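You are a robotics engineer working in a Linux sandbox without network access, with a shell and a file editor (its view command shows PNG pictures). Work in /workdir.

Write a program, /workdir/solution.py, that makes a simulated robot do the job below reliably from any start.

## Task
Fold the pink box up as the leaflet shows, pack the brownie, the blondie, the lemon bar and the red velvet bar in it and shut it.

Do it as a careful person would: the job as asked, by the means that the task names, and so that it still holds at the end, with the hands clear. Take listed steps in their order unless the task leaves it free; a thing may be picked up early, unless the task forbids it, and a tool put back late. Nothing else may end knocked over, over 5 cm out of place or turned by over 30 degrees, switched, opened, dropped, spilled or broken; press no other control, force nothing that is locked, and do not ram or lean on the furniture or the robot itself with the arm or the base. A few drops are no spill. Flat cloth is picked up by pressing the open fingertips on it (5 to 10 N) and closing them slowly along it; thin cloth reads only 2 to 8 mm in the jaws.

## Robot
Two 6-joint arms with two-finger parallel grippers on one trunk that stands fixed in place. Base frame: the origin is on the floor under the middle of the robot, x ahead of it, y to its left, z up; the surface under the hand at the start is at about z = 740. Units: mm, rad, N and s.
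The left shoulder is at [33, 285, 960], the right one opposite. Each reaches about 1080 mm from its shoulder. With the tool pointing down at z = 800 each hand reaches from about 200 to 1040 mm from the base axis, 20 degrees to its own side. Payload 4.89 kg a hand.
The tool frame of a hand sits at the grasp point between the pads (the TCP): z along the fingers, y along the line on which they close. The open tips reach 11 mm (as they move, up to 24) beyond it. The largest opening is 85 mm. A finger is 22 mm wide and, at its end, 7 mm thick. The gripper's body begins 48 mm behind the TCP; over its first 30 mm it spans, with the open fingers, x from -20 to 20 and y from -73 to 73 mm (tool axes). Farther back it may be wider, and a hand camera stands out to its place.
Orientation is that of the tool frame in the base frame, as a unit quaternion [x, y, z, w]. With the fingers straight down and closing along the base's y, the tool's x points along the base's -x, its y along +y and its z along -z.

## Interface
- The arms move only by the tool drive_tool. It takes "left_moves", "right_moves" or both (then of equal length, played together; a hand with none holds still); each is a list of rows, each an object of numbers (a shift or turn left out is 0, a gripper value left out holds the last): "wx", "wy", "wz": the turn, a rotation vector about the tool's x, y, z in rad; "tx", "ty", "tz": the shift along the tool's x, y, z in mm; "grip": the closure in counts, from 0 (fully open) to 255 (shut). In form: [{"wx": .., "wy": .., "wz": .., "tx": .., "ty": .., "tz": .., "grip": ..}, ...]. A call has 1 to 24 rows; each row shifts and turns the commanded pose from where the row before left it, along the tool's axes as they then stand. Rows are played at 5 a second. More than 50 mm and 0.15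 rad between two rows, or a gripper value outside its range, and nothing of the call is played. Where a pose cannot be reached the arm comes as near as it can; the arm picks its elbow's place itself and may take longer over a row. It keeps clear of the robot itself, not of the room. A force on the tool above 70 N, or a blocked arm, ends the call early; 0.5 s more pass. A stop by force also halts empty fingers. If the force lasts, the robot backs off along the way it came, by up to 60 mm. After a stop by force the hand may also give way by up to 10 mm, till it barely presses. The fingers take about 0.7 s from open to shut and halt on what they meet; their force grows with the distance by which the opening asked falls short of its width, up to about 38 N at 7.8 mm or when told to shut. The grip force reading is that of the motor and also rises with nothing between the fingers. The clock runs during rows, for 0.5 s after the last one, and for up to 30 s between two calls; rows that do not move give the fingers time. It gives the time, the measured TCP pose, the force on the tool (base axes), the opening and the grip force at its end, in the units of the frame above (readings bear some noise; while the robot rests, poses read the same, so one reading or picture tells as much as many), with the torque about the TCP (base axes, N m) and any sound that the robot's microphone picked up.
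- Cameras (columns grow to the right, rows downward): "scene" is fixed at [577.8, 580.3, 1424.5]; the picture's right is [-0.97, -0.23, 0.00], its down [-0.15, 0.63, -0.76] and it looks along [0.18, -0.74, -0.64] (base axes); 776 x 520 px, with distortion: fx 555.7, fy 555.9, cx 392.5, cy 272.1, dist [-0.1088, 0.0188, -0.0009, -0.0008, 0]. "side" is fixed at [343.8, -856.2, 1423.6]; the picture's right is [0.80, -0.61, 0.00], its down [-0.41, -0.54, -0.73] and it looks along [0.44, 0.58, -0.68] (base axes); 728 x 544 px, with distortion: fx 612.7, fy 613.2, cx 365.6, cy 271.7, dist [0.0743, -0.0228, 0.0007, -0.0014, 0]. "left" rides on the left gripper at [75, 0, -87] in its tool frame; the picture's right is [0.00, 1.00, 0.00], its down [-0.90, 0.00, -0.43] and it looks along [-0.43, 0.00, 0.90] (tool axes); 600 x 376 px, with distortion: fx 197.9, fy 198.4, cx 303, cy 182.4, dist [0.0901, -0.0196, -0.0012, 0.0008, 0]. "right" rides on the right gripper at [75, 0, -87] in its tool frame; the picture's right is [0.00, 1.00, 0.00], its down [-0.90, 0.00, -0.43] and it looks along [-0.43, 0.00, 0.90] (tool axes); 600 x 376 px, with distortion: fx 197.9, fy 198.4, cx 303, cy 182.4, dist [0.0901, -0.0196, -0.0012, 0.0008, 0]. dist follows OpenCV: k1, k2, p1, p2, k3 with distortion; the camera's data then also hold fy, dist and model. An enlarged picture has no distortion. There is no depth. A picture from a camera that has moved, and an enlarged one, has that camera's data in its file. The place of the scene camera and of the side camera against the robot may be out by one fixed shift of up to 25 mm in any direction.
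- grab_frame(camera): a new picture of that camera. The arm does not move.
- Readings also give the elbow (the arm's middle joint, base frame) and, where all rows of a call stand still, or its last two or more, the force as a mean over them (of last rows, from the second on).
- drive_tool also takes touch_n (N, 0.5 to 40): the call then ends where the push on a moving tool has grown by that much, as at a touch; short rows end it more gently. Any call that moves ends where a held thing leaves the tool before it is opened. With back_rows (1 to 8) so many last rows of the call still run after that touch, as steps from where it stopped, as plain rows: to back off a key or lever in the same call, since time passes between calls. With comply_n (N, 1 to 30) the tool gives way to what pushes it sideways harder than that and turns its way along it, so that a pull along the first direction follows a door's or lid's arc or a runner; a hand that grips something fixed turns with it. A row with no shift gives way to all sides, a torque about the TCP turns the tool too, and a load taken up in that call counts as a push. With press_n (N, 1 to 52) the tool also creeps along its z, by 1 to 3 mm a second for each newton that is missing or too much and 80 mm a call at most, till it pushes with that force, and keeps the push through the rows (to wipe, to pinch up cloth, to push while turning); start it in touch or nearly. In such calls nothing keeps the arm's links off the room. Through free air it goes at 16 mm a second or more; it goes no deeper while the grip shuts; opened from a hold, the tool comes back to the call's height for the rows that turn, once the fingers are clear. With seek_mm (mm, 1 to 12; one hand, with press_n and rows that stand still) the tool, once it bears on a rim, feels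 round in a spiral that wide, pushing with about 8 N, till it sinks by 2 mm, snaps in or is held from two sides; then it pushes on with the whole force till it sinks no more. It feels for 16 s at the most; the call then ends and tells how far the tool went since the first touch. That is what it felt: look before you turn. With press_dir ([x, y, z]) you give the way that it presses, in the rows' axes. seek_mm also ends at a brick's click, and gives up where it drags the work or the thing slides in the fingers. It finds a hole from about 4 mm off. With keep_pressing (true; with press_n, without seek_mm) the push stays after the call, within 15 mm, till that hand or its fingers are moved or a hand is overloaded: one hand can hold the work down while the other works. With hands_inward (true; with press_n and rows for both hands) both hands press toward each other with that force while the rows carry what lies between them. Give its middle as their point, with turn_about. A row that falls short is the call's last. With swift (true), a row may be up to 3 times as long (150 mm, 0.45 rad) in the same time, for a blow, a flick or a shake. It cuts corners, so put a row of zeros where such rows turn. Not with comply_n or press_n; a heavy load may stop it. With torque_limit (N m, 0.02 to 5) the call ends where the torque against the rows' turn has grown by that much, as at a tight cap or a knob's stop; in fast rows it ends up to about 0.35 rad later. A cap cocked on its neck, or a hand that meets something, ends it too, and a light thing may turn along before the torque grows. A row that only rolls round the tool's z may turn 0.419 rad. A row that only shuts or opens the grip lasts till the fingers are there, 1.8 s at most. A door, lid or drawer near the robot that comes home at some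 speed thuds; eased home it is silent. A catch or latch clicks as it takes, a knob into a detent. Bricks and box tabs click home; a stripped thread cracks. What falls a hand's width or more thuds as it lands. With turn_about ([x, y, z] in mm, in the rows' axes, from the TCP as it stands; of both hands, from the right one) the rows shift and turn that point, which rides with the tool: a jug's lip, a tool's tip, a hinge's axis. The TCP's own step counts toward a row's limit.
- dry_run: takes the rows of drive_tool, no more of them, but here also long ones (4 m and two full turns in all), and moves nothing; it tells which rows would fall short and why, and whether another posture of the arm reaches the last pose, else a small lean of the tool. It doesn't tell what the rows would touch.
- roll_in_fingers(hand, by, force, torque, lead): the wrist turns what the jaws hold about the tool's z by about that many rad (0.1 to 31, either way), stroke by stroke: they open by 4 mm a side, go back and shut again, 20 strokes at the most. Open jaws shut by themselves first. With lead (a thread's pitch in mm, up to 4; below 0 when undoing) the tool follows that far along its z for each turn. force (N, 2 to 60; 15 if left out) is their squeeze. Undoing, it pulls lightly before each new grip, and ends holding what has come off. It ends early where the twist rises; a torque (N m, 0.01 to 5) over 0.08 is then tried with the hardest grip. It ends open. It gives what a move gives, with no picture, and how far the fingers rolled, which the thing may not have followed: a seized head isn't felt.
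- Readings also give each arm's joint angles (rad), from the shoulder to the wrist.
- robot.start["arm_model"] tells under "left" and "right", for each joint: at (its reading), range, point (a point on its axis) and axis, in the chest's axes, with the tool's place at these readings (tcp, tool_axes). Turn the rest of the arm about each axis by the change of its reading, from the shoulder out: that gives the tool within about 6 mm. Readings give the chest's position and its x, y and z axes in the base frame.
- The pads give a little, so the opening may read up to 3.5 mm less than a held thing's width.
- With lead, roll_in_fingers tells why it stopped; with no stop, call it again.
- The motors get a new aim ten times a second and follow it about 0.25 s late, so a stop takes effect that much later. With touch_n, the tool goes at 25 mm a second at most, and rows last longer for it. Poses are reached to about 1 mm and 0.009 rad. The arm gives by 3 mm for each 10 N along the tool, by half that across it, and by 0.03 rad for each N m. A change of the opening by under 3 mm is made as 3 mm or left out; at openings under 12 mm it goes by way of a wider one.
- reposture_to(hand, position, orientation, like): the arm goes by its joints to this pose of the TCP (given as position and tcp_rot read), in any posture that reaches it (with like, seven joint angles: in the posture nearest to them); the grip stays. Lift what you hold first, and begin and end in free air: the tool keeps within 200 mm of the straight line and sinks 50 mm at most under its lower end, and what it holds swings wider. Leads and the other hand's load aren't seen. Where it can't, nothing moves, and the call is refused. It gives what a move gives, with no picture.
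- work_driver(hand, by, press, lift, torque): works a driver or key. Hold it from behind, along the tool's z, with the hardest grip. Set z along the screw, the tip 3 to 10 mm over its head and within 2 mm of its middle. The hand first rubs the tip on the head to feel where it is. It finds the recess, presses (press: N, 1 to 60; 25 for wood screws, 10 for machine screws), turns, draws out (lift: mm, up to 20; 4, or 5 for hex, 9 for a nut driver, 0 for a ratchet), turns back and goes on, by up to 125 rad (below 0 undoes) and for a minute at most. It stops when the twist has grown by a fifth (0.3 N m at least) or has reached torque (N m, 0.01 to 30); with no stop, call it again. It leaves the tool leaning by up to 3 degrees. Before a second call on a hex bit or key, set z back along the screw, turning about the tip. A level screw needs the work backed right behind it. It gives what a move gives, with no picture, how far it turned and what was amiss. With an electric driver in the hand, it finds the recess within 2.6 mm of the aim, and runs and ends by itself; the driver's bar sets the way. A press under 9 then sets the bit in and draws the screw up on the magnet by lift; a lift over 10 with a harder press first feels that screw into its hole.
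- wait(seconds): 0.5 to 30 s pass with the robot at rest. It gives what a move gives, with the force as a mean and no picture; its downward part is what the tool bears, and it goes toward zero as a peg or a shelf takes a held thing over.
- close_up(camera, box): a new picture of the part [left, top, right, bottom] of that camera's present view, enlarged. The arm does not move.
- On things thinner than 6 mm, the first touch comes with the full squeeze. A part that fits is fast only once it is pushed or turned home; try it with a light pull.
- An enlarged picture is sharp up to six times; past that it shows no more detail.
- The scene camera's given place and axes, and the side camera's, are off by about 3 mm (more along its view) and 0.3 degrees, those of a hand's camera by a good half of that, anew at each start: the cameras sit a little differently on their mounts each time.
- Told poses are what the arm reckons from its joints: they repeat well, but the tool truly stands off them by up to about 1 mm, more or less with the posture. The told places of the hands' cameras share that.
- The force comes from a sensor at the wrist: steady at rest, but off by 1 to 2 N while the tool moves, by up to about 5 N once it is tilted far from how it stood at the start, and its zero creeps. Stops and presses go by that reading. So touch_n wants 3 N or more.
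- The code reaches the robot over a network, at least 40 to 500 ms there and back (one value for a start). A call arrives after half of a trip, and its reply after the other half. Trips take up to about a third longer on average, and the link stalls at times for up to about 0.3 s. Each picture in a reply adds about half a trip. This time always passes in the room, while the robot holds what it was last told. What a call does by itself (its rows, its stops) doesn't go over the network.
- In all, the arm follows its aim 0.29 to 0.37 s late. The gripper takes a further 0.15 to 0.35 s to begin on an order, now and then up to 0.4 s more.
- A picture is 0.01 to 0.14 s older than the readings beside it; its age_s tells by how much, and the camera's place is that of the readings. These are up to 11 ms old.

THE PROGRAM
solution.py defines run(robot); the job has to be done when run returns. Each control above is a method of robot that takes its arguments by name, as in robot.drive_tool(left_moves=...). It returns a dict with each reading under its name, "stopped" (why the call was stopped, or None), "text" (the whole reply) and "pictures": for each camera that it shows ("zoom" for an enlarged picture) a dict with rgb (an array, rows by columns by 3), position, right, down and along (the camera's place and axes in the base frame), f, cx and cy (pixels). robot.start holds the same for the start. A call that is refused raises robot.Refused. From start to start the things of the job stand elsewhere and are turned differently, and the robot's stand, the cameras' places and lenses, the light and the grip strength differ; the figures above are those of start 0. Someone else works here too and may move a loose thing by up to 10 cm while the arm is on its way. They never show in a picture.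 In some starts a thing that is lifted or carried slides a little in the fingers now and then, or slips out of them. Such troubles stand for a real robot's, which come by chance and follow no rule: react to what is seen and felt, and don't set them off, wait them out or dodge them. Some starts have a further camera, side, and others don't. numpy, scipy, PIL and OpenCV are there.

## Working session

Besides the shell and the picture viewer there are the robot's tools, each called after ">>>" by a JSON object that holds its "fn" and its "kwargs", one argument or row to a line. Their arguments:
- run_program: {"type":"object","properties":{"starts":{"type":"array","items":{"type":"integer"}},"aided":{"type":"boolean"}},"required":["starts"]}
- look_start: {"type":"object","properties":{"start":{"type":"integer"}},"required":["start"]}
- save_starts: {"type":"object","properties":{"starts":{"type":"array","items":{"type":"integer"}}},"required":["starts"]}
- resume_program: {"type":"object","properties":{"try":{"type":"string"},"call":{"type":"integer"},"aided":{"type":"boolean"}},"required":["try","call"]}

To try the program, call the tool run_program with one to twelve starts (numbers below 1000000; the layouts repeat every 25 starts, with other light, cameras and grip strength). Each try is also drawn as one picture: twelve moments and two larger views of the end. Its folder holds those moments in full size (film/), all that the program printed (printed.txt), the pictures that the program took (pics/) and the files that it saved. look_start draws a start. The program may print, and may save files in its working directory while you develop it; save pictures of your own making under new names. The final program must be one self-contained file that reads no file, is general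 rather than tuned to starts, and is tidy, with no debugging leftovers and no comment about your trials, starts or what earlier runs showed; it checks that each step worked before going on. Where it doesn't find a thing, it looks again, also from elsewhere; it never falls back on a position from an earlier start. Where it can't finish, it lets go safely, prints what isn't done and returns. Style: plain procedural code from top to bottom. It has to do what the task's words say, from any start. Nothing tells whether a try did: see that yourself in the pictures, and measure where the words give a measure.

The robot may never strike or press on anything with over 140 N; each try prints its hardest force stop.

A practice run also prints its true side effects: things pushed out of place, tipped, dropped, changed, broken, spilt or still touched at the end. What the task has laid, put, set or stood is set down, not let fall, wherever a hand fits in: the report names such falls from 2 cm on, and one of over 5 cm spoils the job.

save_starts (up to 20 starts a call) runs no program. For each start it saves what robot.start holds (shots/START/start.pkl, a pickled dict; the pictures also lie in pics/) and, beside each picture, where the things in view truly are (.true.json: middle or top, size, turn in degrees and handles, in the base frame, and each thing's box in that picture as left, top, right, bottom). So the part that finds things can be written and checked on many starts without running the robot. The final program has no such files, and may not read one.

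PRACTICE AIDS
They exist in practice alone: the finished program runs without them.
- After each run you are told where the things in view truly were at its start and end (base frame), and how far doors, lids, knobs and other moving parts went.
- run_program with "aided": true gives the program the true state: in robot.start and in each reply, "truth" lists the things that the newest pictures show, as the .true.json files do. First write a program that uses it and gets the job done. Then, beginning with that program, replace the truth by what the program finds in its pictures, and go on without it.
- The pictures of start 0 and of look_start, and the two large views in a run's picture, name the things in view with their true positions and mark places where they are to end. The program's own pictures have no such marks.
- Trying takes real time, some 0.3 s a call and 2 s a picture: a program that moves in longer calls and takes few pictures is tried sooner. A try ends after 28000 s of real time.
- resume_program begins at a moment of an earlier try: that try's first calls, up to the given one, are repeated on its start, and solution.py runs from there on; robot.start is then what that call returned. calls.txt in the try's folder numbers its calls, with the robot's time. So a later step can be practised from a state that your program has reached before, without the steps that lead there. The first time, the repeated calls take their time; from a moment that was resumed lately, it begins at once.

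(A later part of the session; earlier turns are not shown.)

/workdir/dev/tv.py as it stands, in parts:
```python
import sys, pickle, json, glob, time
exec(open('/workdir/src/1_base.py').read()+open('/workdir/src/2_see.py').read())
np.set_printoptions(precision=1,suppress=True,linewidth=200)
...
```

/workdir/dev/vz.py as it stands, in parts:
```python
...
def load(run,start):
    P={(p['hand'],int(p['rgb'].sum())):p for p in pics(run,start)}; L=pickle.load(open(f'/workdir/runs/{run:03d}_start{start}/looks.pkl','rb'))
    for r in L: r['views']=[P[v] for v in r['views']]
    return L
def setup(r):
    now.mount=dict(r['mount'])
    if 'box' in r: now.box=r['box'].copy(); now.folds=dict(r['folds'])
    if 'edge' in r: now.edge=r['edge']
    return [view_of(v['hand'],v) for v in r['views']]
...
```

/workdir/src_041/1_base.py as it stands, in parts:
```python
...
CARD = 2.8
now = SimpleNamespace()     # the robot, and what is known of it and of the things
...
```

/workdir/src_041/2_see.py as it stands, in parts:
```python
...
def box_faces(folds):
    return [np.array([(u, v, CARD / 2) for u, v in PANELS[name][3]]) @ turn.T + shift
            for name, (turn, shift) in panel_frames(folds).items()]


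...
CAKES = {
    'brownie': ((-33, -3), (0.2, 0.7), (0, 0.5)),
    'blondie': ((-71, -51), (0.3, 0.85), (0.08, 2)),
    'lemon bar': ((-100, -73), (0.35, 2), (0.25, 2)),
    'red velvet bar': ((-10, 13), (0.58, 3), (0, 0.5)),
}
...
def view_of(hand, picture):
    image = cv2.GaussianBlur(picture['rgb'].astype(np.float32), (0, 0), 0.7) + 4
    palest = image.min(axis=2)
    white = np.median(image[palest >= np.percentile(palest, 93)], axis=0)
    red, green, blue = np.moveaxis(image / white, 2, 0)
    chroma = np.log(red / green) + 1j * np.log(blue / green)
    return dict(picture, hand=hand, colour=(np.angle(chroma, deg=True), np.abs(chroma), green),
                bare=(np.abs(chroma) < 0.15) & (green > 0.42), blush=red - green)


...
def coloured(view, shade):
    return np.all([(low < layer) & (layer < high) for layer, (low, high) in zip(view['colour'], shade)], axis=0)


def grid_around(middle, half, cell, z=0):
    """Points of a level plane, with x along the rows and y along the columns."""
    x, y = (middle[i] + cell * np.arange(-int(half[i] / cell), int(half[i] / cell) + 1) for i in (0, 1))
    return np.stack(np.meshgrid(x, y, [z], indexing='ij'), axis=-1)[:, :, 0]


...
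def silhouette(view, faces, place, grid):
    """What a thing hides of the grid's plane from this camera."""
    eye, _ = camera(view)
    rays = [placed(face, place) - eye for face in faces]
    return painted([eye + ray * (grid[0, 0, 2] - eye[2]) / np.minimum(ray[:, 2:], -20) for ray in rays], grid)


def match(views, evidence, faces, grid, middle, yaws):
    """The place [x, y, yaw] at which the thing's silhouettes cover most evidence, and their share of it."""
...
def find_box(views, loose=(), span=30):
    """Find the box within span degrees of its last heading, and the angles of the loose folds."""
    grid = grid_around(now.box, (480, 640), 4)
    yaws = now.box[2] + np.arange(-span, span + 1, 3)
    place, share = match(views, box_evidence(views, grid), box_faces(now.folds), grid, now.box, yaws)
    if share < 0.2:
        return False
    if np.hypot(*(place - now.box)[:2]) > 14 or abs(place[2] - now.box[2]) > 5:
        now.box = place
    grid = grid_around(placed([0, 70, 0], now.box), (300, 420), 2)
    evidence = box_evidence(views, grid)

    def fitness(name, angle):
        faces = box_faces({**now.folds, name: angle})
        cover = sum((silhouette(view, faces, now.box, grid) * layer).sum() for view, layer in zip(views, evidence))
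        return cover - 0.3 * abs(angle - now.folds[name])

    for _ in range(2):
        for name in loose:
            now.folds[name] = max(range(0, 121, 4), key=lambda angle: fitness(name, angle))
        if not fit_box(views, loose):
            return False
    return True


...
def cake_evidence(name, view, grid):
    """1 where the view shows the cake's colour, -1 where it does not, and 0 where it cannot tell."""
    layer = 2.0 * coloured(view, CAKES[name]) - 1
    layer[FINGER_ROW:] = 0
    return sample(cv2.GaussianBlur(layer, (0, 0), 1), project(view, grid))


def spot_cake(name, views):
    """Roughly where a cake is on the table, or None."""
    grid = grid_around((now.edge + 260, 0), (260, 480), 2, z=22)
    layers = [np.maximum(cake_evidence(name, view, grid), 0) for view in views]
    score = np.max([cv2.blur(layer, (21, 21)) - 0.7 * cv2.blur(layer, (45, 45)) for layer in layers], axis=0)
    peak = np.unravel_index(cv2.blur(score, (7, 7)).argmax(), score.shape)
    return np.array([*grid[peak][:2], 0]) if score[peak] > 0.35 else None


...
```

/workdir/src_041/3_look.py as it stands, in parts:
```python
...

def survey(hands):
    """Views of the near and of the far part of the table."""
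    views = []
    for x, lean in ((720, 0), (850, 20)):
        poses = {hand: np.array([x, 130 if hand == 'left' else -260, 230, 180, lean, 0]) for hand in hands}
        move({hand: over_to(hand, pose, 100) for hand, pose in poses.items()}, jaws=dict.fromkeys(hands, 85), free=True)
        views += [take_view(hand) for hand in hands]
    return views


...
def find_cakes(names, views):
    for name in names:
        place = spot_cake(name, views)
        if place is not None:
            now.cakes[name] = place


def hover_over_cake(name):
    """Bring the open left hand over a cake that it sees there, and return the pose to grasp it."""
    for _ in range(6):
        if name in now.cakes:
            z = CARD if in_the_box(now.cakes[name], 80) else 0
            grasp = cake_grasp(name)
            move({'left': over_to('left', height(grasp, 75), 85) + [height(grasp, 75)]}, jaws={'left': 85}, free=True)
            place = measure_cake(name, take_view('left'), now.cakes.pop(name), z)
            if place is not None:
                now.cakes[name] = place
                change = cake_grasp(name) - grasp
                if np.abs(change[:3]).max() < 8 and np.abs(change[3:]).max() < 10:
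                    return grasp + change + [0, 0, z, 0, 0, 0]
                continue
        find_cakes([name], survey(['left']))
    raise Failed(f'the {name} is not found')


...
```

>>> {"fn": "resume_program", "kwargs": {
  "try": "041_start5",
  "call": 329,
  "aided": true
}}

```text
start 5: the program ran to its end; ended at 750 s after 128 calls; force stops 0; side effects: none; picture: runs/042_start5/film.png
truly, at the start (base frame, mm): pink box middle [807.0, -234.0, 741.0], turned 174.0 degrees; brownie middle [885.0, 22.0, 753.0], turned 174.0 degrees; pink box inside top [807.0, -235.0, 743.0], turned 174.0 degrees; blondie middle [1021.0, 19.0, 753.0], turned 85.0 degrees; lemon bar middle [961.0, 244.0, 753.0], turned 96.0 degrees; red velvet bar middle [789.0, 222.0, 753.0], turned -119.0 degrees; pink box right side middle [700.0, -223.0, 741.0], turned to -0.0 degrees (shut 90.0, open 0.0); pink box right front ear middle [712.0, -111.0, 741.0], turned to -0.0 degrees (shut 90.0, open 0.0); pink box right back ear middle [689.0, -334.0, 741.0], turned to 0.0 degrees (shut 90.0, open 0.0); teal stop peg middle [850.0, 345.0, 761.0], turned 180.0 degrees; peg block middle [850.0, 345.0, 747.0], turned -90.0 degrees; letter t tile middle [815.0, 415.0, 752.0], turned -102.0 degrees; pink box front wall middle [818.0, -122.0, 741.0], turned to -0.0 degrees (shut 90.0, open 0.0); pink box wall top middle [821.0, -93.0, 741.0], turned to -0.0 degrees (shut 90.0, open 0.0); pink box inner wall middle [824.0, -65.0, 741.0], turned to -0.0 degrees (shut 90.0, open 0.0); letter a tile middle [885.0, 415.0, 752.0], turned -70.0 degrees
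truly, at the end (base frame, mm): pink box middle [780.0, -17.0, 741.0], turned -179.0 degrees; pink box inside top [780.0, -19.0, 743.0], turned -179.0 degrees; blondie middle [799.0, -61.0, 756.0], turned 91.0 degrees; pink box wall top middle [778.0, 66.0, 793.0], turned to 82.4 degrees (shut 90.0, open 0.0); pink box front wall middle [778.0, 70.0, 767.0], turned to 89.5 degrees (shut 90.0, open 0.0); pink box inner wall middle [779.0, 63.0, 768.0], turned to 96.7 degrees (shut 90.0, open 0.0); pink box lid flap middle [779.0, 58.0, 767.0], turned to 86.0 degrees (shut 90.0, open 0.0); pink box lid middle [780.0, -24.0, 790.0], turned to 93.8 degrees (shut 90.0, open 0.0); pink box left lid wing middle [855.0, -20.0, 771.0], turned to 96.1 degrees (shut 90.0, open 0.0); pink box left side middle [862.0, -16.0, 767.0], turned to 89.5 degrees (shut 90.0, open 0.0); pink box left back ear middle [835.0, -99.0, 767.0], turned to 89.8 degrees (shut 90.0, open 0.0); pink box right lid wing middle [705.0, -23.0, 771.0], turned to 96.5 degrees (shut 90.0, open 0.0); pink box back wall middle [782.0, -105.0, 767.0], turned to 87.7 degrees (shut 90.0, open 0.0); pink box right side middle [698.0, -19.0, 767.0], turned to 89.5 degrees (shut 90.0, open 0.0); pink box right back ear middle [728.0, -102.0, 767.0], turned to 89.5 degrees (shut 90.0, open 0.0); teal stop peg middle [850.0, 345.0, 761.0], turned 180.0 degrees
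truly, parts that move: pink box right side turns from 90 (shut) to 0 (open) degrees: -0 at the start, -0 to 89.7 on the way, 89.5 at the end; pink box right front ear turns from 90 (shut) to 0 (open) degrees: -0 at the start, -0 to 89.6 on the way, 89.6 at the end; pink box right back ear turns from 90 (shut) to 0 (open) degrees: 0 at the start, 0 to 166.5 on the way, 89.5 at the end; pink box front wall turns from 90 (shut) to 0 (open) degrees: -0 at the start, -0 to 89.7 on the way, 89.5 at the end; pink box wall top turns from 90 (shut) to 0 (open) degrees: -0 at the start, -0 to 82.4 on the way, 82.4 at the end; pink box inner wall turns from 90 (shut) to 0 (open) degrees: -0 at the start, -0 to 98.3 on the way, 96.7 at the end; pink box left back ear turns from 90 (shut) to 0 (open) degrees: 85.8 at the start, 85.7 to 162.9 on the way, 89.8 at the end; pink box left side turns from 90 (shut) to 0 (open) degrees: 88.8 at the start, 88.8 to 89.5 on the way, 89.5 at the end
== 8 call 221 t539
<224> e[-0.1  1.3  0.3] back wall:23 | far=89 near=90 eFB=92 eFF=90 eNB=93 eNF=90 h1=90 h2=82 h3=97 back=23 wF=96
== 9 call 224 t541
== 10 call 236 t565
<259> blondie z0 true [899.0, 144.0, 753.0]  eNone
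<259> aside blondie [1019.8   18.    -4. ] -> None
== 11 call 275 t636
<293> aside lemon bar [960.  244.5   6. ] -> [885.8 200.5 183.1]
== 12 call 304 t686
== 13 call 318 t709
<349> e[-1.6  0.7  0.1] lid:87 | 
The box is folded, packed and shut.
end 349 749.2
```

View /workdir/runs/042_start5/film.png

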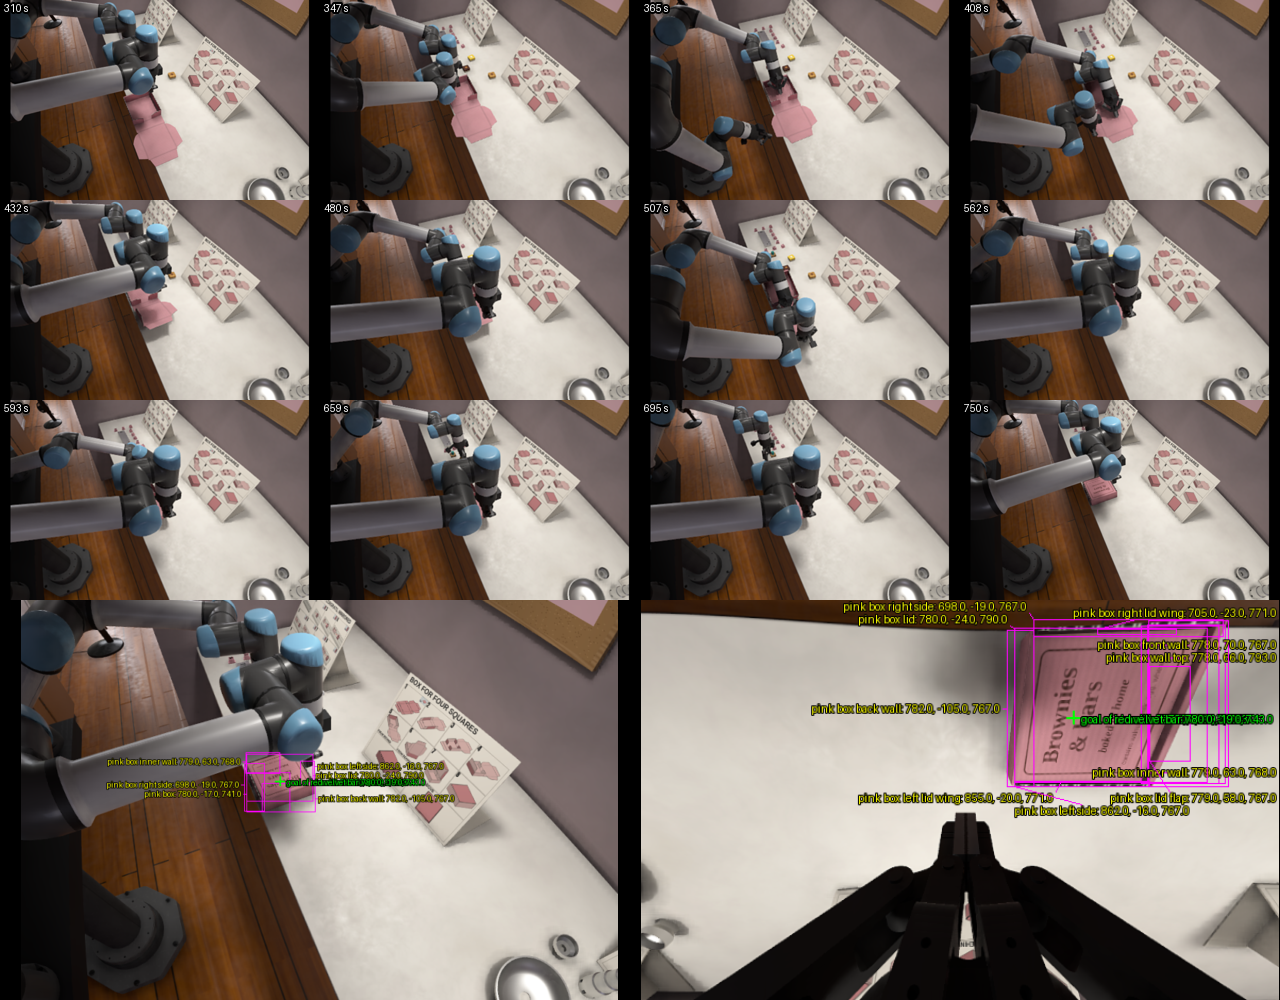

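```bash
cd /workdir; sed -n '/== 9/,$p' runs/042_start5/trace.txt | cut -c1-170 | grep -v "survey" | sed 's/hover_over_cake/hover/' | head -150
```

```text
== 9 pack the brownie
225 t545 park_right:743 r[  0.2 360.7 229.8] F[0 0 0] w0.0/31.1 
226 t550 hover:589 l[-108.2 -167.5   75.4] F[-1  0  0] w85.3/0.0 
<227> brownie z0 true [886.0, 152.0, 753.0]  e[ 0.2  0.2 -1.1]
228 t552 carry_cake:616 l[-110.6 -170.9   41.8] F[-1  0  0] w61.9/0.0 
229 t553 carry_cake:617 l[-110.3 -170.9    9.9] F[0 0 0] w61.9/0.1 
230 t555 set_jaws:189<carry_cake:618 l[-110.3 -170.9   10.4] F[-1  0  1] w41.1/1.9 
231 t556 carry_cake:627 l[-110.2 -170.9   52.2] F[0 0 0] w41.1/1.9 
232 t560 carry_cake:627 l[-42.7 -16.9  81.1] F[-1  0 -1] w41.1/1.7 
233 t562 carry_cake:631 l[-43.6 -17.   13.3] F[-1  0  0] w41.1/1.9 
234 t564 set_jaws:189<carry_cake:632 l[-43.6 -17.   13.3] F[-1  1  0] w52.0/0.0 
235 t565 carry_cake:634 l[-43.6 -17.1  85. ] F[-1  0  0] w52.0/0.1 
<236> brownie z3 true [824.0, -3.0, 756.0]  e[1.5 1.5 1.3]
== 10 pack the blondie
237 t567 park_right:743 r[  0.2 361.  229.7] F[0 0 0] w0.0/31.0 
238 t573 hover:589 l[-231.4  -33.4   85. ] F[ 1 -1 -3] w84.8/0.1 
239 t574 hover:589 l[-239.8  -34.3   75.3] F[ 0 -1 -3] w84.8/0.0 
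<240> blondie z0 true [1021.0, 19.0, 753.0]  e[-1.2 -1.   1. ]
246 t590 hover:589 l[-242.4  -36.    85.9] F[ 1 -2 -2] w84.8/0.1 
247 t591 hover:589 l[-243.1  -36.4   75. ] F[ 0 -1 -2] w84.8/0.0 
<248> blondie z0 true [1021.0, 19.0, 753.0]  e[-1. -1.  1.]
249 t592 carry_cake:616 l[-246.5  -32.5   42.5] F[ 0 -1 -3] w61.9/0.2 
250 t594 carry_cake:617 l[-246.9  -32.9   13.3] F[ 1 -1 -3] w61.9/0.1 
251 t596 set_jaws:189<carry_cake:618 l[-246.8  -32.8   12.4] F[ 1 -1 -2] w42.9/0.0 stopped in row 4 (left hand): the held thing left the tool; the commanded pose is now t
252 t597 move:177<set_jaws:189 l[-246.8  -32.8   12.4] F[ 0 -2 -3] w43.2/0.9 
253 t599 carry_cake:627 l[-247.   -32.9   54.3] F[ 0 -1 -4] w43.2/0.3 
255 t603 carry_cake:627 l[-126.4 -161.5   54.7] F[ 1 -1 -3] w43.2/0.5 
256 t604 carry_cake:631 l[-127.8 -161.8   12.9] F[ 0 -1 -1] w43.2/0.9 
257 t606 set_jaws:189<carry_cake:632 l[-127.8 -161.9   12.5] F[ 0 -1 -2] w51.2/0.1 
258 t608 carry_cake:634 l[-127.6 -161.9   85.2] F[ 1 -2 -3] w51.2/0.0 
<259> blondie z0 true [899.0, 144.0, 753.0]  eNone
265 t621 hover:589 l[-120.1 -161.8   75.4] F[0 0 1] w85.3/0.0 
<266> blondie z0 true [899.0, 144.0, 753.0]  e[-0.5  1.2  0. ]
267 t623 carry_cake:616 l[-122.1 -162.8   42.1] F[-1  0  0] w61.9/0.1 
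268 t624 carry_cake:617 l[-122.1 -163.1    9.9] F[0 0 0] w61.9/0.1 
269 t627 set_jaws:189<carry_cake:618 l[-122.2 -163.4   10.3] F[0 1 2] w41.1/2.1 
270 t628 carry_cake:627 l[-122.1 -163.    52.2] F[0 0 0] w41.1/2.6 
271 t631 carry_cake:627 l[-17.   45.5  80.1] F[-1  0  0] w41.1/1.6 
272 t633 carry_cake:631 l[-18.   44.4  12.8] F[0 0 1] w41.1/1.9 
273 t635 set_jaws:189<carry_cake:632 l[-18.   44.3  12.8] F[0 1 0] w51.2/0.1 
274 t636 carry_cake:634 l[-17.7  44.3  84.9] F[-1  0  0] w51.2/0.1 
<275> blondie z3 true [799.0, -66.0, 756.0]  e[0.1 0.5 2.3]
== 11 pack the lemon bar
276 t638 park_right:743 r[ -0.2 359.7 229.9] F[0 0 0] w0.0/31.4 
277 t642 hover:589 l[-185.  -256.3   73.2] F[0 0 0] w85.3/0.1 
<278> lemon bar z0 true [961.0, 244.0, 753.0]  e[-1.   0.5  0. ]
283 t650 hover:589 l[-182.7 -257.8   75.8] F[-1  0  0] w85.3/0.0 
<284> lemon bar z0 true [961.0, 244.0, 753.0]  e[-1.   0.8  0. ]
285 t652 carry_cake:616 l[-186.8 -262.    41.8] F[-1  0  0] w61.9/0.0 
286 t653 carry_cake:617 l[-186.9 -261.8   10.3] F[-1  0  0] w61.9/0.1 
287 t655 set_jaws:189<carry_cake:618 l[-186.9 -261.9   10.2] F[-1  0  2] w41.1/2.1 
288 t657 carry_cake:627 l[-187.5 -261.7   51.8] F[-1  0  0] w41.1/2.6 
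289 t659 carry_cake:627 l[-111.5 -218.4   52.3] F[-1  0 -1] w41.1/1.6 
290 t660 carry_cake:631 l[-111.6 -217.8   10.5] F[-1  0  0] w41.1/1.1 
291 t662 set_jaws:189<carry_cake:632 l[-111.5 -217.7   10.7] F[-1  0  1] w51.2/0.2 
292 t664 carry_cake:634 l[-111.5 -217.7   85. ] F[0 0 0] w51.2/0.2 
<293> lemon bar z0 true [887.0, 200.0, 753.0]  e[-1.2  0.5  1.1]
294 t668 hover:589 l[-111.2 -219.    75.2] F[-1  0  1] w85.3/0.0 
<295> lemon bar z0 true [887.0, 200.0, 753.0]  e[-0.2  1.   1.1]
296 t670 carry_cake:616 l[-111.8 -219.2   42.2] F[-1  0  0] w61.9/0.1 
297 t672 carry_cake:617 l[-112.4 -219.3   10.3] F[-1  0  1] w61.9/0.1 
298 t674 set_jaws:189<carry_cake:618 l[-112.4 -219.3   10.8] F[-1  0  2] w41.6/1.4 
299 t675 carry_cake:627 l[-112.5 -219.2   52.1] F[-1  0  0] w41.6/1.6 
300 t680 carry_cake:627 l[45.3 18.4 79.7] F[-1 -1  0] w41.6/1.6 
301 t682 carry_cake:631 l[43.  19.2 13.8] F[-1  0  0] w41.6/1.4 
302 t684 set_jaws:189<carry_cake:632 l[42.6 18.6 13.8] F[-1  0  1] w51.5/0.0 
303 t686 carry_cake:634 l[42.7 18.4 84.9] F[-1  0  1] w51.5/0.1 
<304> lemon bar z3 true [739.0, -40.0, 756.0]  e[ 1.6  0.5 -2.7]
== 12 pack the red velvet bar
305 t687 park_right:743 r[  0.  359.7 230.1] F[0 0 0] w0.0/31.3 
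306 t691 hover:589 l[ -13.9 -239.7   74.6] F[-1  0  1] w84.5/0.1 
<307> red velvet bar z0 true [789.0, 222.0, 753.0]  e[0.3 1.7 1. ]
308 t695 hover:589 l[ -15.6 -243.8   74.9] F[-1  0  0] w84.5/0.1 
<309> red velvet bar z0 true [789.0, 222.0, 753.0]  e[-1.2  1.7  0. ]
310 t697 carry_cake:616 l[ -13.4 -244.4   42.3] F[-1  0  1] w61.6/0.0 
311 t698 carry_cake:617 l[ -13.4 -244.6   10. ] F[-1  0  0] w61.6/0.1 
312 t700 set_jaws:189<carry_cake:618 l[ -13.4 -244.6   10.2] F[-1  0  1] w42.9/1.4 
313 t701 carry_cake:627 l[ -13.8 -244.2   52.8] F[-1  0  0] w42.9/1.2 
314 t704 carry_cake:627 l[ 17.3 -41.2  79.3] F[-1  0  0] w42.9/0.7 
315 t706 carry_cake:631 l[ 16.8 -41.1  13.1] F[-1  0  1] w42.9/0.6 
316 t708 set_jaws:189<carry_cake:632 l[ 16.9 -41.   13.2] F[-1  0  1] w52.0/0.1 
317 t709 carry_cake:634 l[ 17.  -40.8  85.2] F[-1  0  0] w52.0/0.0 
<318> red velvet bar z3 true [762.0, 17.0, 756.0]  e[0.2 0.9 2.3]
== 13 shut the lid
319 t712 shut:1010 l[  -0.  -120.6   31.1] F[-2 -1 -1] w0.0/30.8 
      wN=97 flap=60 tilt0
321 t714 shut:1011 l[  -0.9 -101.3   31.6] F[-1  0 -1] w0.0/30.8 
       tilt0
323 t715 shut:1012 r[  0.  359.6 240. ] F[ 0  0 -1] w0.0/30.6 
       tilt0
325 t720 push_lid_up:979 r[ -0.  367.1  42. ] F[0 0 1] w0.0/30.7 
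       tilt0
327 t724 push_lid_up:980 r[ -0.2  97.4 167.2] F[1 1 1] w0.0/32.0 
      back=85 lid=7 tilt0
329 t726 push_lid_up:981 r[-0.2 98.  95. ] F[0 1 1] w0.0/32.1 
       tilt0
331 t728 shut:1014 r[-0.7 48.6 85.7] F[-1  2  1] w0.0/31.5 
      back=91 lid=50 tilt0
333 t732 shut:1015 l[   0.2 -140.2  104.9] F[-2  0 -2] w0.0/30.4 r[-1.1 38.5 68.3] F[0 1 3] w0.0/31.6 
      lid=73 tilt0
335 t735 shut:1020 l[ -0.8 -80.1  67.7] F[-1 -4 -2] w0.0/32.0 
      eFB=89 eNB=89 back=86 lid=79 flap=109 tilt0
337 t737 shut:1021 l[ -0.8 -83.7  64.6] F[-2 -4 -4] w0.0/30.4 r[-1.2 37.3 66.1] F[ 1  3 13] w0.0/32.2 
      lid=82 flap=105 tilt0
339 t738 shut:1022 l[   0.2 -140.    94.7] F[-2 -1 -2] w0.0/30.6 
      lid=89 flap=90 tilt0
341 t740 shut:1023 r[ -1.2 -12.6  61.4] F[0 0 0] w0.0/31.3 
       tilt0
343 t742 shut:1024 r[ -1.3 -12.3  56.3] F[0 0 2] w0.0/31.8 
      lid=94 flap=86 tilt0
345 t745 shut:1025 r[ -0.3 -12.6 240. ] F[0 0 0] w0.0/30.6 
       tilt0
347 t749 look:521 l[ -40.4 -120.6  150.4] F[-1  0  0] w0.0/31.1 r[-39.9 150.  209.6] F[0 0 0] w0.0/30.5 
<349> e[-1.6  0.7  0.1] lid:87 | 
```

```bash
cd /workdir; cat > dev/u5.py <<'E'
import pickle,glob,numpy as np
for d in sorted(glob.glob('/workdir/runs/03[2-8]_*')):
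    try: L=pickle.load(open(d+'/looks.pkl','rb'))
    except: continue
    last={}; out=[]
    for r in L:
        for k,t in r.get('truth',{}).items():
            if k in ('pink box','brownie','blondie','lemon bar','red velvet bar'):
                p=np.array([*t['centre'][:2],t['yaw']])
                if k in last and np.hypot(*(p-last[k])[:2])>8: out.append(f"<{r['n']}>{k[:4]}{(p-last[k]).round().astype(int).tolist()}")
                last[k]=p
    print(d[14:],' '.join(out)); print('     aside:',' '.join(l.split()[0]+l.split()[2] for l in open(d+'/printed.txt') if 'aside' in l))
E
python3 dev/u5.py
```

```text
034_start10 
     aside: 
034_start3 
     aside: 
034_start4 
     aside: 
035_start11 <24>brow[-2, 139, 9] <40>pink[-163, -31, 25]
     aside: <24>brownie
035_start2 <24>red [27, 221, 15] <40>pink[-188, 61, -340]
     aside: <24>red
035_start5 <21>brow[3, 130, -351] <37>pink[-62, 93, 6]
     aside: <21>brownie
035_start8 <22>pink[-44, -59, -31]
     aside: 
036_start11 <23>brow[-2, 140, 8] <39>pink[-197, -32, -335]
     aside: <23>brownie
036_start2 <23>red [28, 220, 15] <39>pink[-224, 60, -340]
     aside: <23>red
036_start5 <21>brow[1, 130, -352] <37>pink[-67, 85, 6]
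     aside: <21>brownie
037_start5 
     aside: 
038_start5 
     aside: 
```

```bash
cd /workdir; cat > dev/u6.py <<'E'
import json,glob,re,numpy as np
for d in sorted(glob.glob('/workdir/runs/03[2-6]_*')):
    s=d.split('start')[1]; T={}
    for f in glob.glob(f'/workdir/shots/{s}/pics/*.true.json'):
        j=json.load(open(f))
        for t in (j if isinstance(j,list) else j.get('things',j.get('truth',[]))): T[t['name']]=t.get('centre',t.get('middle'))
    seen=set(); out=[]
    for l in open(d+'/trace.txt'):
        m=re.match(r'<(\d+)> (.*) z\d true (\[.*?\])',l)
        if m and m[2] not in seen and m[2] in T: seen.add(m[2]); out.append(f"<{m[1]}>{m[2][:4]}{(np.array(eval(m[3]))-T[m[2]])[:2].round().astype(int).tolist()}")
    print(d[14:],' '.join(out))
E
python3 dev/u6.py; ls runs/042_start5; head -c 600 runs/042_start5/calls.txt
```

```text
032_start14 <12>blon[0, 0] <30>brow[0, 0]
032_start2 <12>red [0, 0]
032_start5 <12>brow[0, 0]
032_start8 
033_start11 <12>brow[0, 0] <255>blon[0, 0] <267>lemo[0, 0] <282>red [0, 0]
033_start2 <12>red [0, 0] <247>brow[0, 0] <281>blon[0, 0] <296>lemo[0, 0]
033_start5 <12>brow[-56, 31]
033_start8 <225>brow[-51, -22] <258>blon[0, 0] <291>lemo[0, 0] <306>red [0, 0]
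034_start10 <8>brow[0, 0] <30>blon[0, 0] <52>lemo[0, 0] <75>red [0, 0]
034_start3 <8>brow[0, 0] <30>blon[0, 0] <54>lemo[0, 0] <77>red [0, 0]
034_start4 <8>brow[0, 0] <31>blon[0, 0] <54>lemo[0, 0] <74>red [0, 0]
035_start11 <12>brow[0, 0]
035_start2 <12>red [0, 0]
035_start5 <12>brow[0, 0]
035_start8 
036_start11 <12>brow[0, 0]
036_start2 <12>red [0, 0]
036_start5 <12>brow[0, 0]
calls.txt
film
film.png
looks.pkl
pics
printed.txt
solution.py
state.pkl
trace.txt
1 2.1 s drive_tool
2 2.3 s grab_frame
3 2.6 s grab_frame
4 4.7 s drive_tool
5 4.9 s grab_frame
6 5.1 s grab_frame
7 9.2 s drive_tool
8 9.4 s grab_frame
9 11.5 s drive_tool
10 11.7 s grab_frame
11 14.2 s drive_tool
12 14.3 s grab_frame
13 15.7 s drive_tool
14 16.9 s drive_tool
15 19.1 s drive_tool
16 20.5 s drive_tool
17 22.8 s drive_tool
18 24.4 s drive_tool
19 26.0 s drive_tool
20 27.6 s drive_tool
21 27.8 s grab_frame
22 30.3 s drive_tool
23 33.3 s drive_tool
24 33.5 s grab_frame
25 36.4 s drive_tool
26 36.5 s grab_frame
27 39.4 s drive_tool
28 39.6 s grab_frame
29 44.0 s drive_tool
30 44.2 
```

```bash
cd /workdir; cat > dev/u7.py <<'E'
exec(open('/workdir/dev/vz.py').read())
EDGE={5:695,8:640,0:640,1:640}
for run in (34,35,36,38,41,42):
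  for d in glob.glob(f'/workdir/runs/{run:03d}_start*'):
    s=int(d.split('start')[1]); seen=set(); rows={n:[] for n in CAKES}
    for r in load(run,s):
        key=tuple(v['file'] for v in r['views'])
        if key in seen or r['kind'] not in('spot','box') or len(key)<2 or 'truth' not in r: continue
        seen.add(key); V=setup(r); now.edge=EDGE.get(s,585)
        for name in CAKES:
            if name not in r['truth']: continue
            grid = grid_around((now.edge + 260, 0), (260, 480), 2, z=22)
            layers = [np.maximum(cake_evidence(name, view, grid), 0) for view in V]
            score = np.max([cv2.blur(layer, (21, 21)) - 0.7 * cv2.blur(layer, (45, 45)) for layer in layers], axis=0)
            dist=np.linalg.norm(grid[...,:2]-r['truth'][name]['centre'][:2],axis=2)
            f=np.where(dist>45,score,-1); p=grid[np.unravel_index(f.argmax(),f.shape)][:2]
            rows[name].append((r['kind'][0],score[dist<15].max(),f.max(),r['n'],p))
    print(run,s,' | '.join(f"{n[:4]} T{min([x[1] for x in R if x[0]=='s'] or [9]):.2f} F{max(R,key=lambda x:x[2])[2]:.2f}{max(R,key=lambda x:x[2])[0]}{max(R,key=lambda x:x[2])[4].astype(int) if max(x[2] for x in R)>.2 else ''}" for n,R in rows.items() if R))
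E
time python3 dev/u7.py
```

```text
34 3 brow T9.00 F0.11b | blon T9.00 F0.08b | lemo T9.00 F0.04b | red  T9.00 F0.01b
34 4 brow T9.00 F0.04b | blon T9.00 F0.04b | lemo T9.00 F0.03b | red  T9.00 F0.05b
34 10 brow T9.00 F0.07b | blon T9.00 F0.21b[743 336] | lemo T9.00 F0.04b | red  T9.00 F0.02b
35 8 brow T9.00 F0.13b | blon T9.00 F0.43b[792 324] | lemo T9.00 F0.14b | red  T9.00 F0.45b[ 818 -212]
35 5 brow T0.61 F0.06b | blon T0.71 F0.39b[841 328] | lemo T0.64 F0.04b | red  T0.53 F0.07b
35 11 brow T0.58 F0.11b | blon T0.70 F0.22s[745 388] | lemo T0.59 F0.15b | red  T0.58 F0.27b[ 767 -260]
35 2 brow T0.48 F0.24b[585  42] | blon T0.60 F0.44b[745 320] | lemo T0.58 F0.14b | red  T0.52 F0.48b[ 777 -268]
36 11 brow T0.58 F0.07b | blon T0.71 F0.22b[741 356] | lemo T0.58 F0.15b | red  T0.58 F0.30b[ 727 -260]
36 5 brow T0.60 F0.09b | blon T0.71 F0.41b[839 328] | lemo T0.63 F0.04b | red  T0.53 F0.51b[ 839 -110]
36 2 brow T0.48 F0.07b | blon T0.60 F0.44b[743 320] | lemo T0.58 F0.12b | red  T0.51 F0.45b[ 735 -278]
38 5 brow T9.00 F0.07b | blon T9.00 F0.45b[839 326] | lemo T9.00 F0.00b | red  T9.00 F0.42b[ 825 -112]
41 5 brow T9.00 F0.11b | blon T9.00 F0.42b[841 326] | lemo T9.00 F0.11b | red  T9.00 F0.73b[767  60]
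42 5 brow T0.62 F0.13b | blon T0.69 F0.37b[843 336] | lemo T0.63 F0.08b | red  T0.53 F0.42b[855  18]
real	0m22.532s
user	0m15.237s
sys	0m1.977s
```

```bash
cd /workdir; python3 - <<'E'
import re
p='src/2_see.py'; s=open(p).read()
s=s.replace("""                bare=(np.abs(chroma) < 0.15) & (green > 0.42), blush=red - green)""",
"""                bare=(np.abs(chroma) < 0.15) & (green > 0.42), blush=red - green,
                cold=(chroma.real < -0.4) & (green > 0.1))""")
s=s.replace("""    layer = 2.0 * coloured(view, CAKES[name]) - 1
""","""    foreign = cv2.dilate(cv2.medianBlur(view['cold'].astype(np.uint8), 3), np.ones((15, 15)))
    layer = 2.0 * (coloured(view, CAKES[name]) & (foreign == 0)) - 1
""")
s=s.replace('''    """Roughly where a cake is on the table, or None."""
    grid = grid_around((now.edge + 260, 0), (260, 480), 2, z=22)
    layers = [np.maximum(cake_evidence(name, view, grid), 0) for view in views]
''','''    """Roughly where a cake is on the table or in the box, or None. Shaded walls look like red velvet."""
    grid = grid_around((now.edge + 260, 0), (260, 480), 2, z=22)
    walls = box_faces(now.folds)[1:]
    layers = [np.maximum(cake_evidence(name, view, grid), 0) * (1 - silhouette(view, walls, now.box, grid))
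              for view in views]
''')
open(p,'w').write(s)

p='src/3_look.py'; s=open(p).read()
s=s.replace('''def survey(hands):
    """Views of the near and of the far part of the table."""
    views = []
    for x, lean in ((720, 0), (850, 20)):
        poses = {hand: np.array([x, 130 if hand == 'left' else -260, 230, 180, lean, 0]) for hand in hands}
''','''def survey(hands, again=0):
    """Views of the near and of the far part of the table; from other places when it looks again."""
    views, y = [], (130, 20, 240)[again % 3]
    for x, lean in ((720, 0), (850, 20)):
        poses = {hand: np.array([x, y if hand == 'left' else y - 390, 230, 180, lean, 0]) for hand in hands}
''')
s=s.replace('''    for _ in range(6):
        if name in now.cakes:
            z = CARD''','''    surveys = 0
    for _ in range(8):
        if name in now.cakes:
            z = CARD''')
s=s.replace('''        find_cakes([name], survey(['left']))
    raise''','''        find_cakes([name], survey(['left'], surveys))
        surveys += 1
    raise''')
s=s.replace('''        for _ in range(2):
            if len(now.cakes) < len(CAKES):
                find_cakes(set(CAKES) - set(now.cakes), survey(['left']))''','''        for again in range(3):
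            if len(now.cakes) < len(CAKES):
                find_cakes(set(CAKES) - set(now.cakes), survey(['left'], again))''')
open(p,'w').write(s)
E
cat > dev/u7.py <<'E'
exec(open('/workdir/dev/vz.py').read())
EDGE={5:695,8:640,0:640,1:640}
TN = {'far side': 'left side', 'near side': 'right side', 'far back ear': 'left back ear', 'far front ear': 'left front ear', 'near back ear': 'right back ear', 'near front ear': 'right front ear', 'far wing': 'left lid wing', 'near wing': 'right lid wing', 'flap': 'lid flap'}
for run in map(int,sys.argv[1].split(',')):
  for d in glob.glob(f'/workdir/runs/{run:03d}_start*'):
    s=int(d.split('start')[1]); seen=set(); rows={n:[] for n in CAKES}
    for r in load(run,s):
        key=tuple(v['file'] for v in r['views'])
        if key in seen or r['kind'] not in('spot','box') or len(key)<2 or 'truth' not in r: continue
        seen.add(key); V=setup(r); now.edge=r.get('edge',EDGE.get(s%25,585))
        if r['kind']=='box': find_box(V,r['loose'],r['span'])
        for name in CAKES:
            if name not in r['truth']: continue
            grid = grid_around((now.edge + 260, 0), (260, 480), 2, z=22)
            walls = box_faces(now.folds)[1:]
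            layers = [np.maximum(cake_evidence(name, view, grid), 0) * (1 - silhouette(view, walls, now.box, grid)) for view in V]
            score = np.max([cv2.blur(layer, (21, 21)) - 0.7 * cv2.blur(layer, (45, 45)) for layer in layers], axis=0)
            dist=np.linalg.norm(grid[...,:2]-r['truth'][name]['centre'][:2],axis=2)
            f=np.where(dist>45,score,-1); p=grid[np.unravel_index(f.argmax(),f.shape)][:2]
            rows[name].append((r['kind'][0] if len(V)<4 else 's',score[dist<15].max(),f.max(),r['n'],p))
    print(run,s,' | '.join(f"{n[:4]} T{min([x[1] for x in R if x[0]=='s'] or [9]):.2f} F{max(R,key=lambda x:x[2])[2]:.2f}{max(R,key=lambda x:x[2])[0]}{max(R,key=lambda x:x[2])[4].astype(int) if max(x[2] for x in R)>.2 else ''}" for n,R in rows.items() if R))
E
time python3 dev/u7.py 34,35,36,38,41,42
```

```text
34 3 brow T0.56 F0.11s | blon T0.70 F0.08s | lemo T0.59 F0.04s | red  T0.52 F0.01s
34 4 brow T0.54 F0.04s | blon T0.70 F0.04s | lemo T0.65 F0.03s | red  T0.53 F0.05s
34 10 brow T0.58 F0.07s | blon T0.61 F0.10s | lemo T0.62 F0.04s | red  T0.60 F0.02s
35 8 brow T0.46 F0.13s | blon T0.65 F0.26b[792 322] | lemo T0.60 F0.14s | red  T0.45 F0.08s
35 5 brow T0.60 F0.06s | blon T0.70 F0.18b | lemo T0.63 F0.04s | red  T0.53 F0.07b
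35 11 brow T0.58 F0.11b | blon T0.70 F0.16s | lemo T0.58 F0.15s | red  T0.58 F0.10b
35 2 brow T0.48 F0.24b[585  42] | blon T0.60 F0.27b[743 320] | lemo T0.58 F0.14s | red  T0.51 F0.02b
36 11 brow T0.58 F0.07s | blon T0.71 F0.22b[741 356] | lemo T0.58 F0.15s | red  T0.58 F0.01s
36 5 brow T0.60 F0.09b | blon T0.71 F0.22b[839 326] | lemo T0.63 F0.04s | red  T0.53 F0.03b
36 2 brow T0.48 F0.07s | blon T0.60 F0.26b[743 320] | lemo T0.58 F0.12s | red  T0.51 F0.02b
38 5 brow T9.00 F0.07b | blon T9.00 F0.24b[839 326] | lemo T9.00 F0.00b | red  T9.00 F0.02b
41 5 brow T9.00 F0.11b | blon T9.00 F0.30b[843 310] | lemo T9.00 F0.11b | red  T9.00 F0.03b
42 5 brow T0.62 F0.13b | blon T0.69 F0.30b[843 312] | lemo T0.63 F0.08b | red  T0.53 F0.04s
real	1m55.346s
user	1m31.431s
sys	0m2.144s
```

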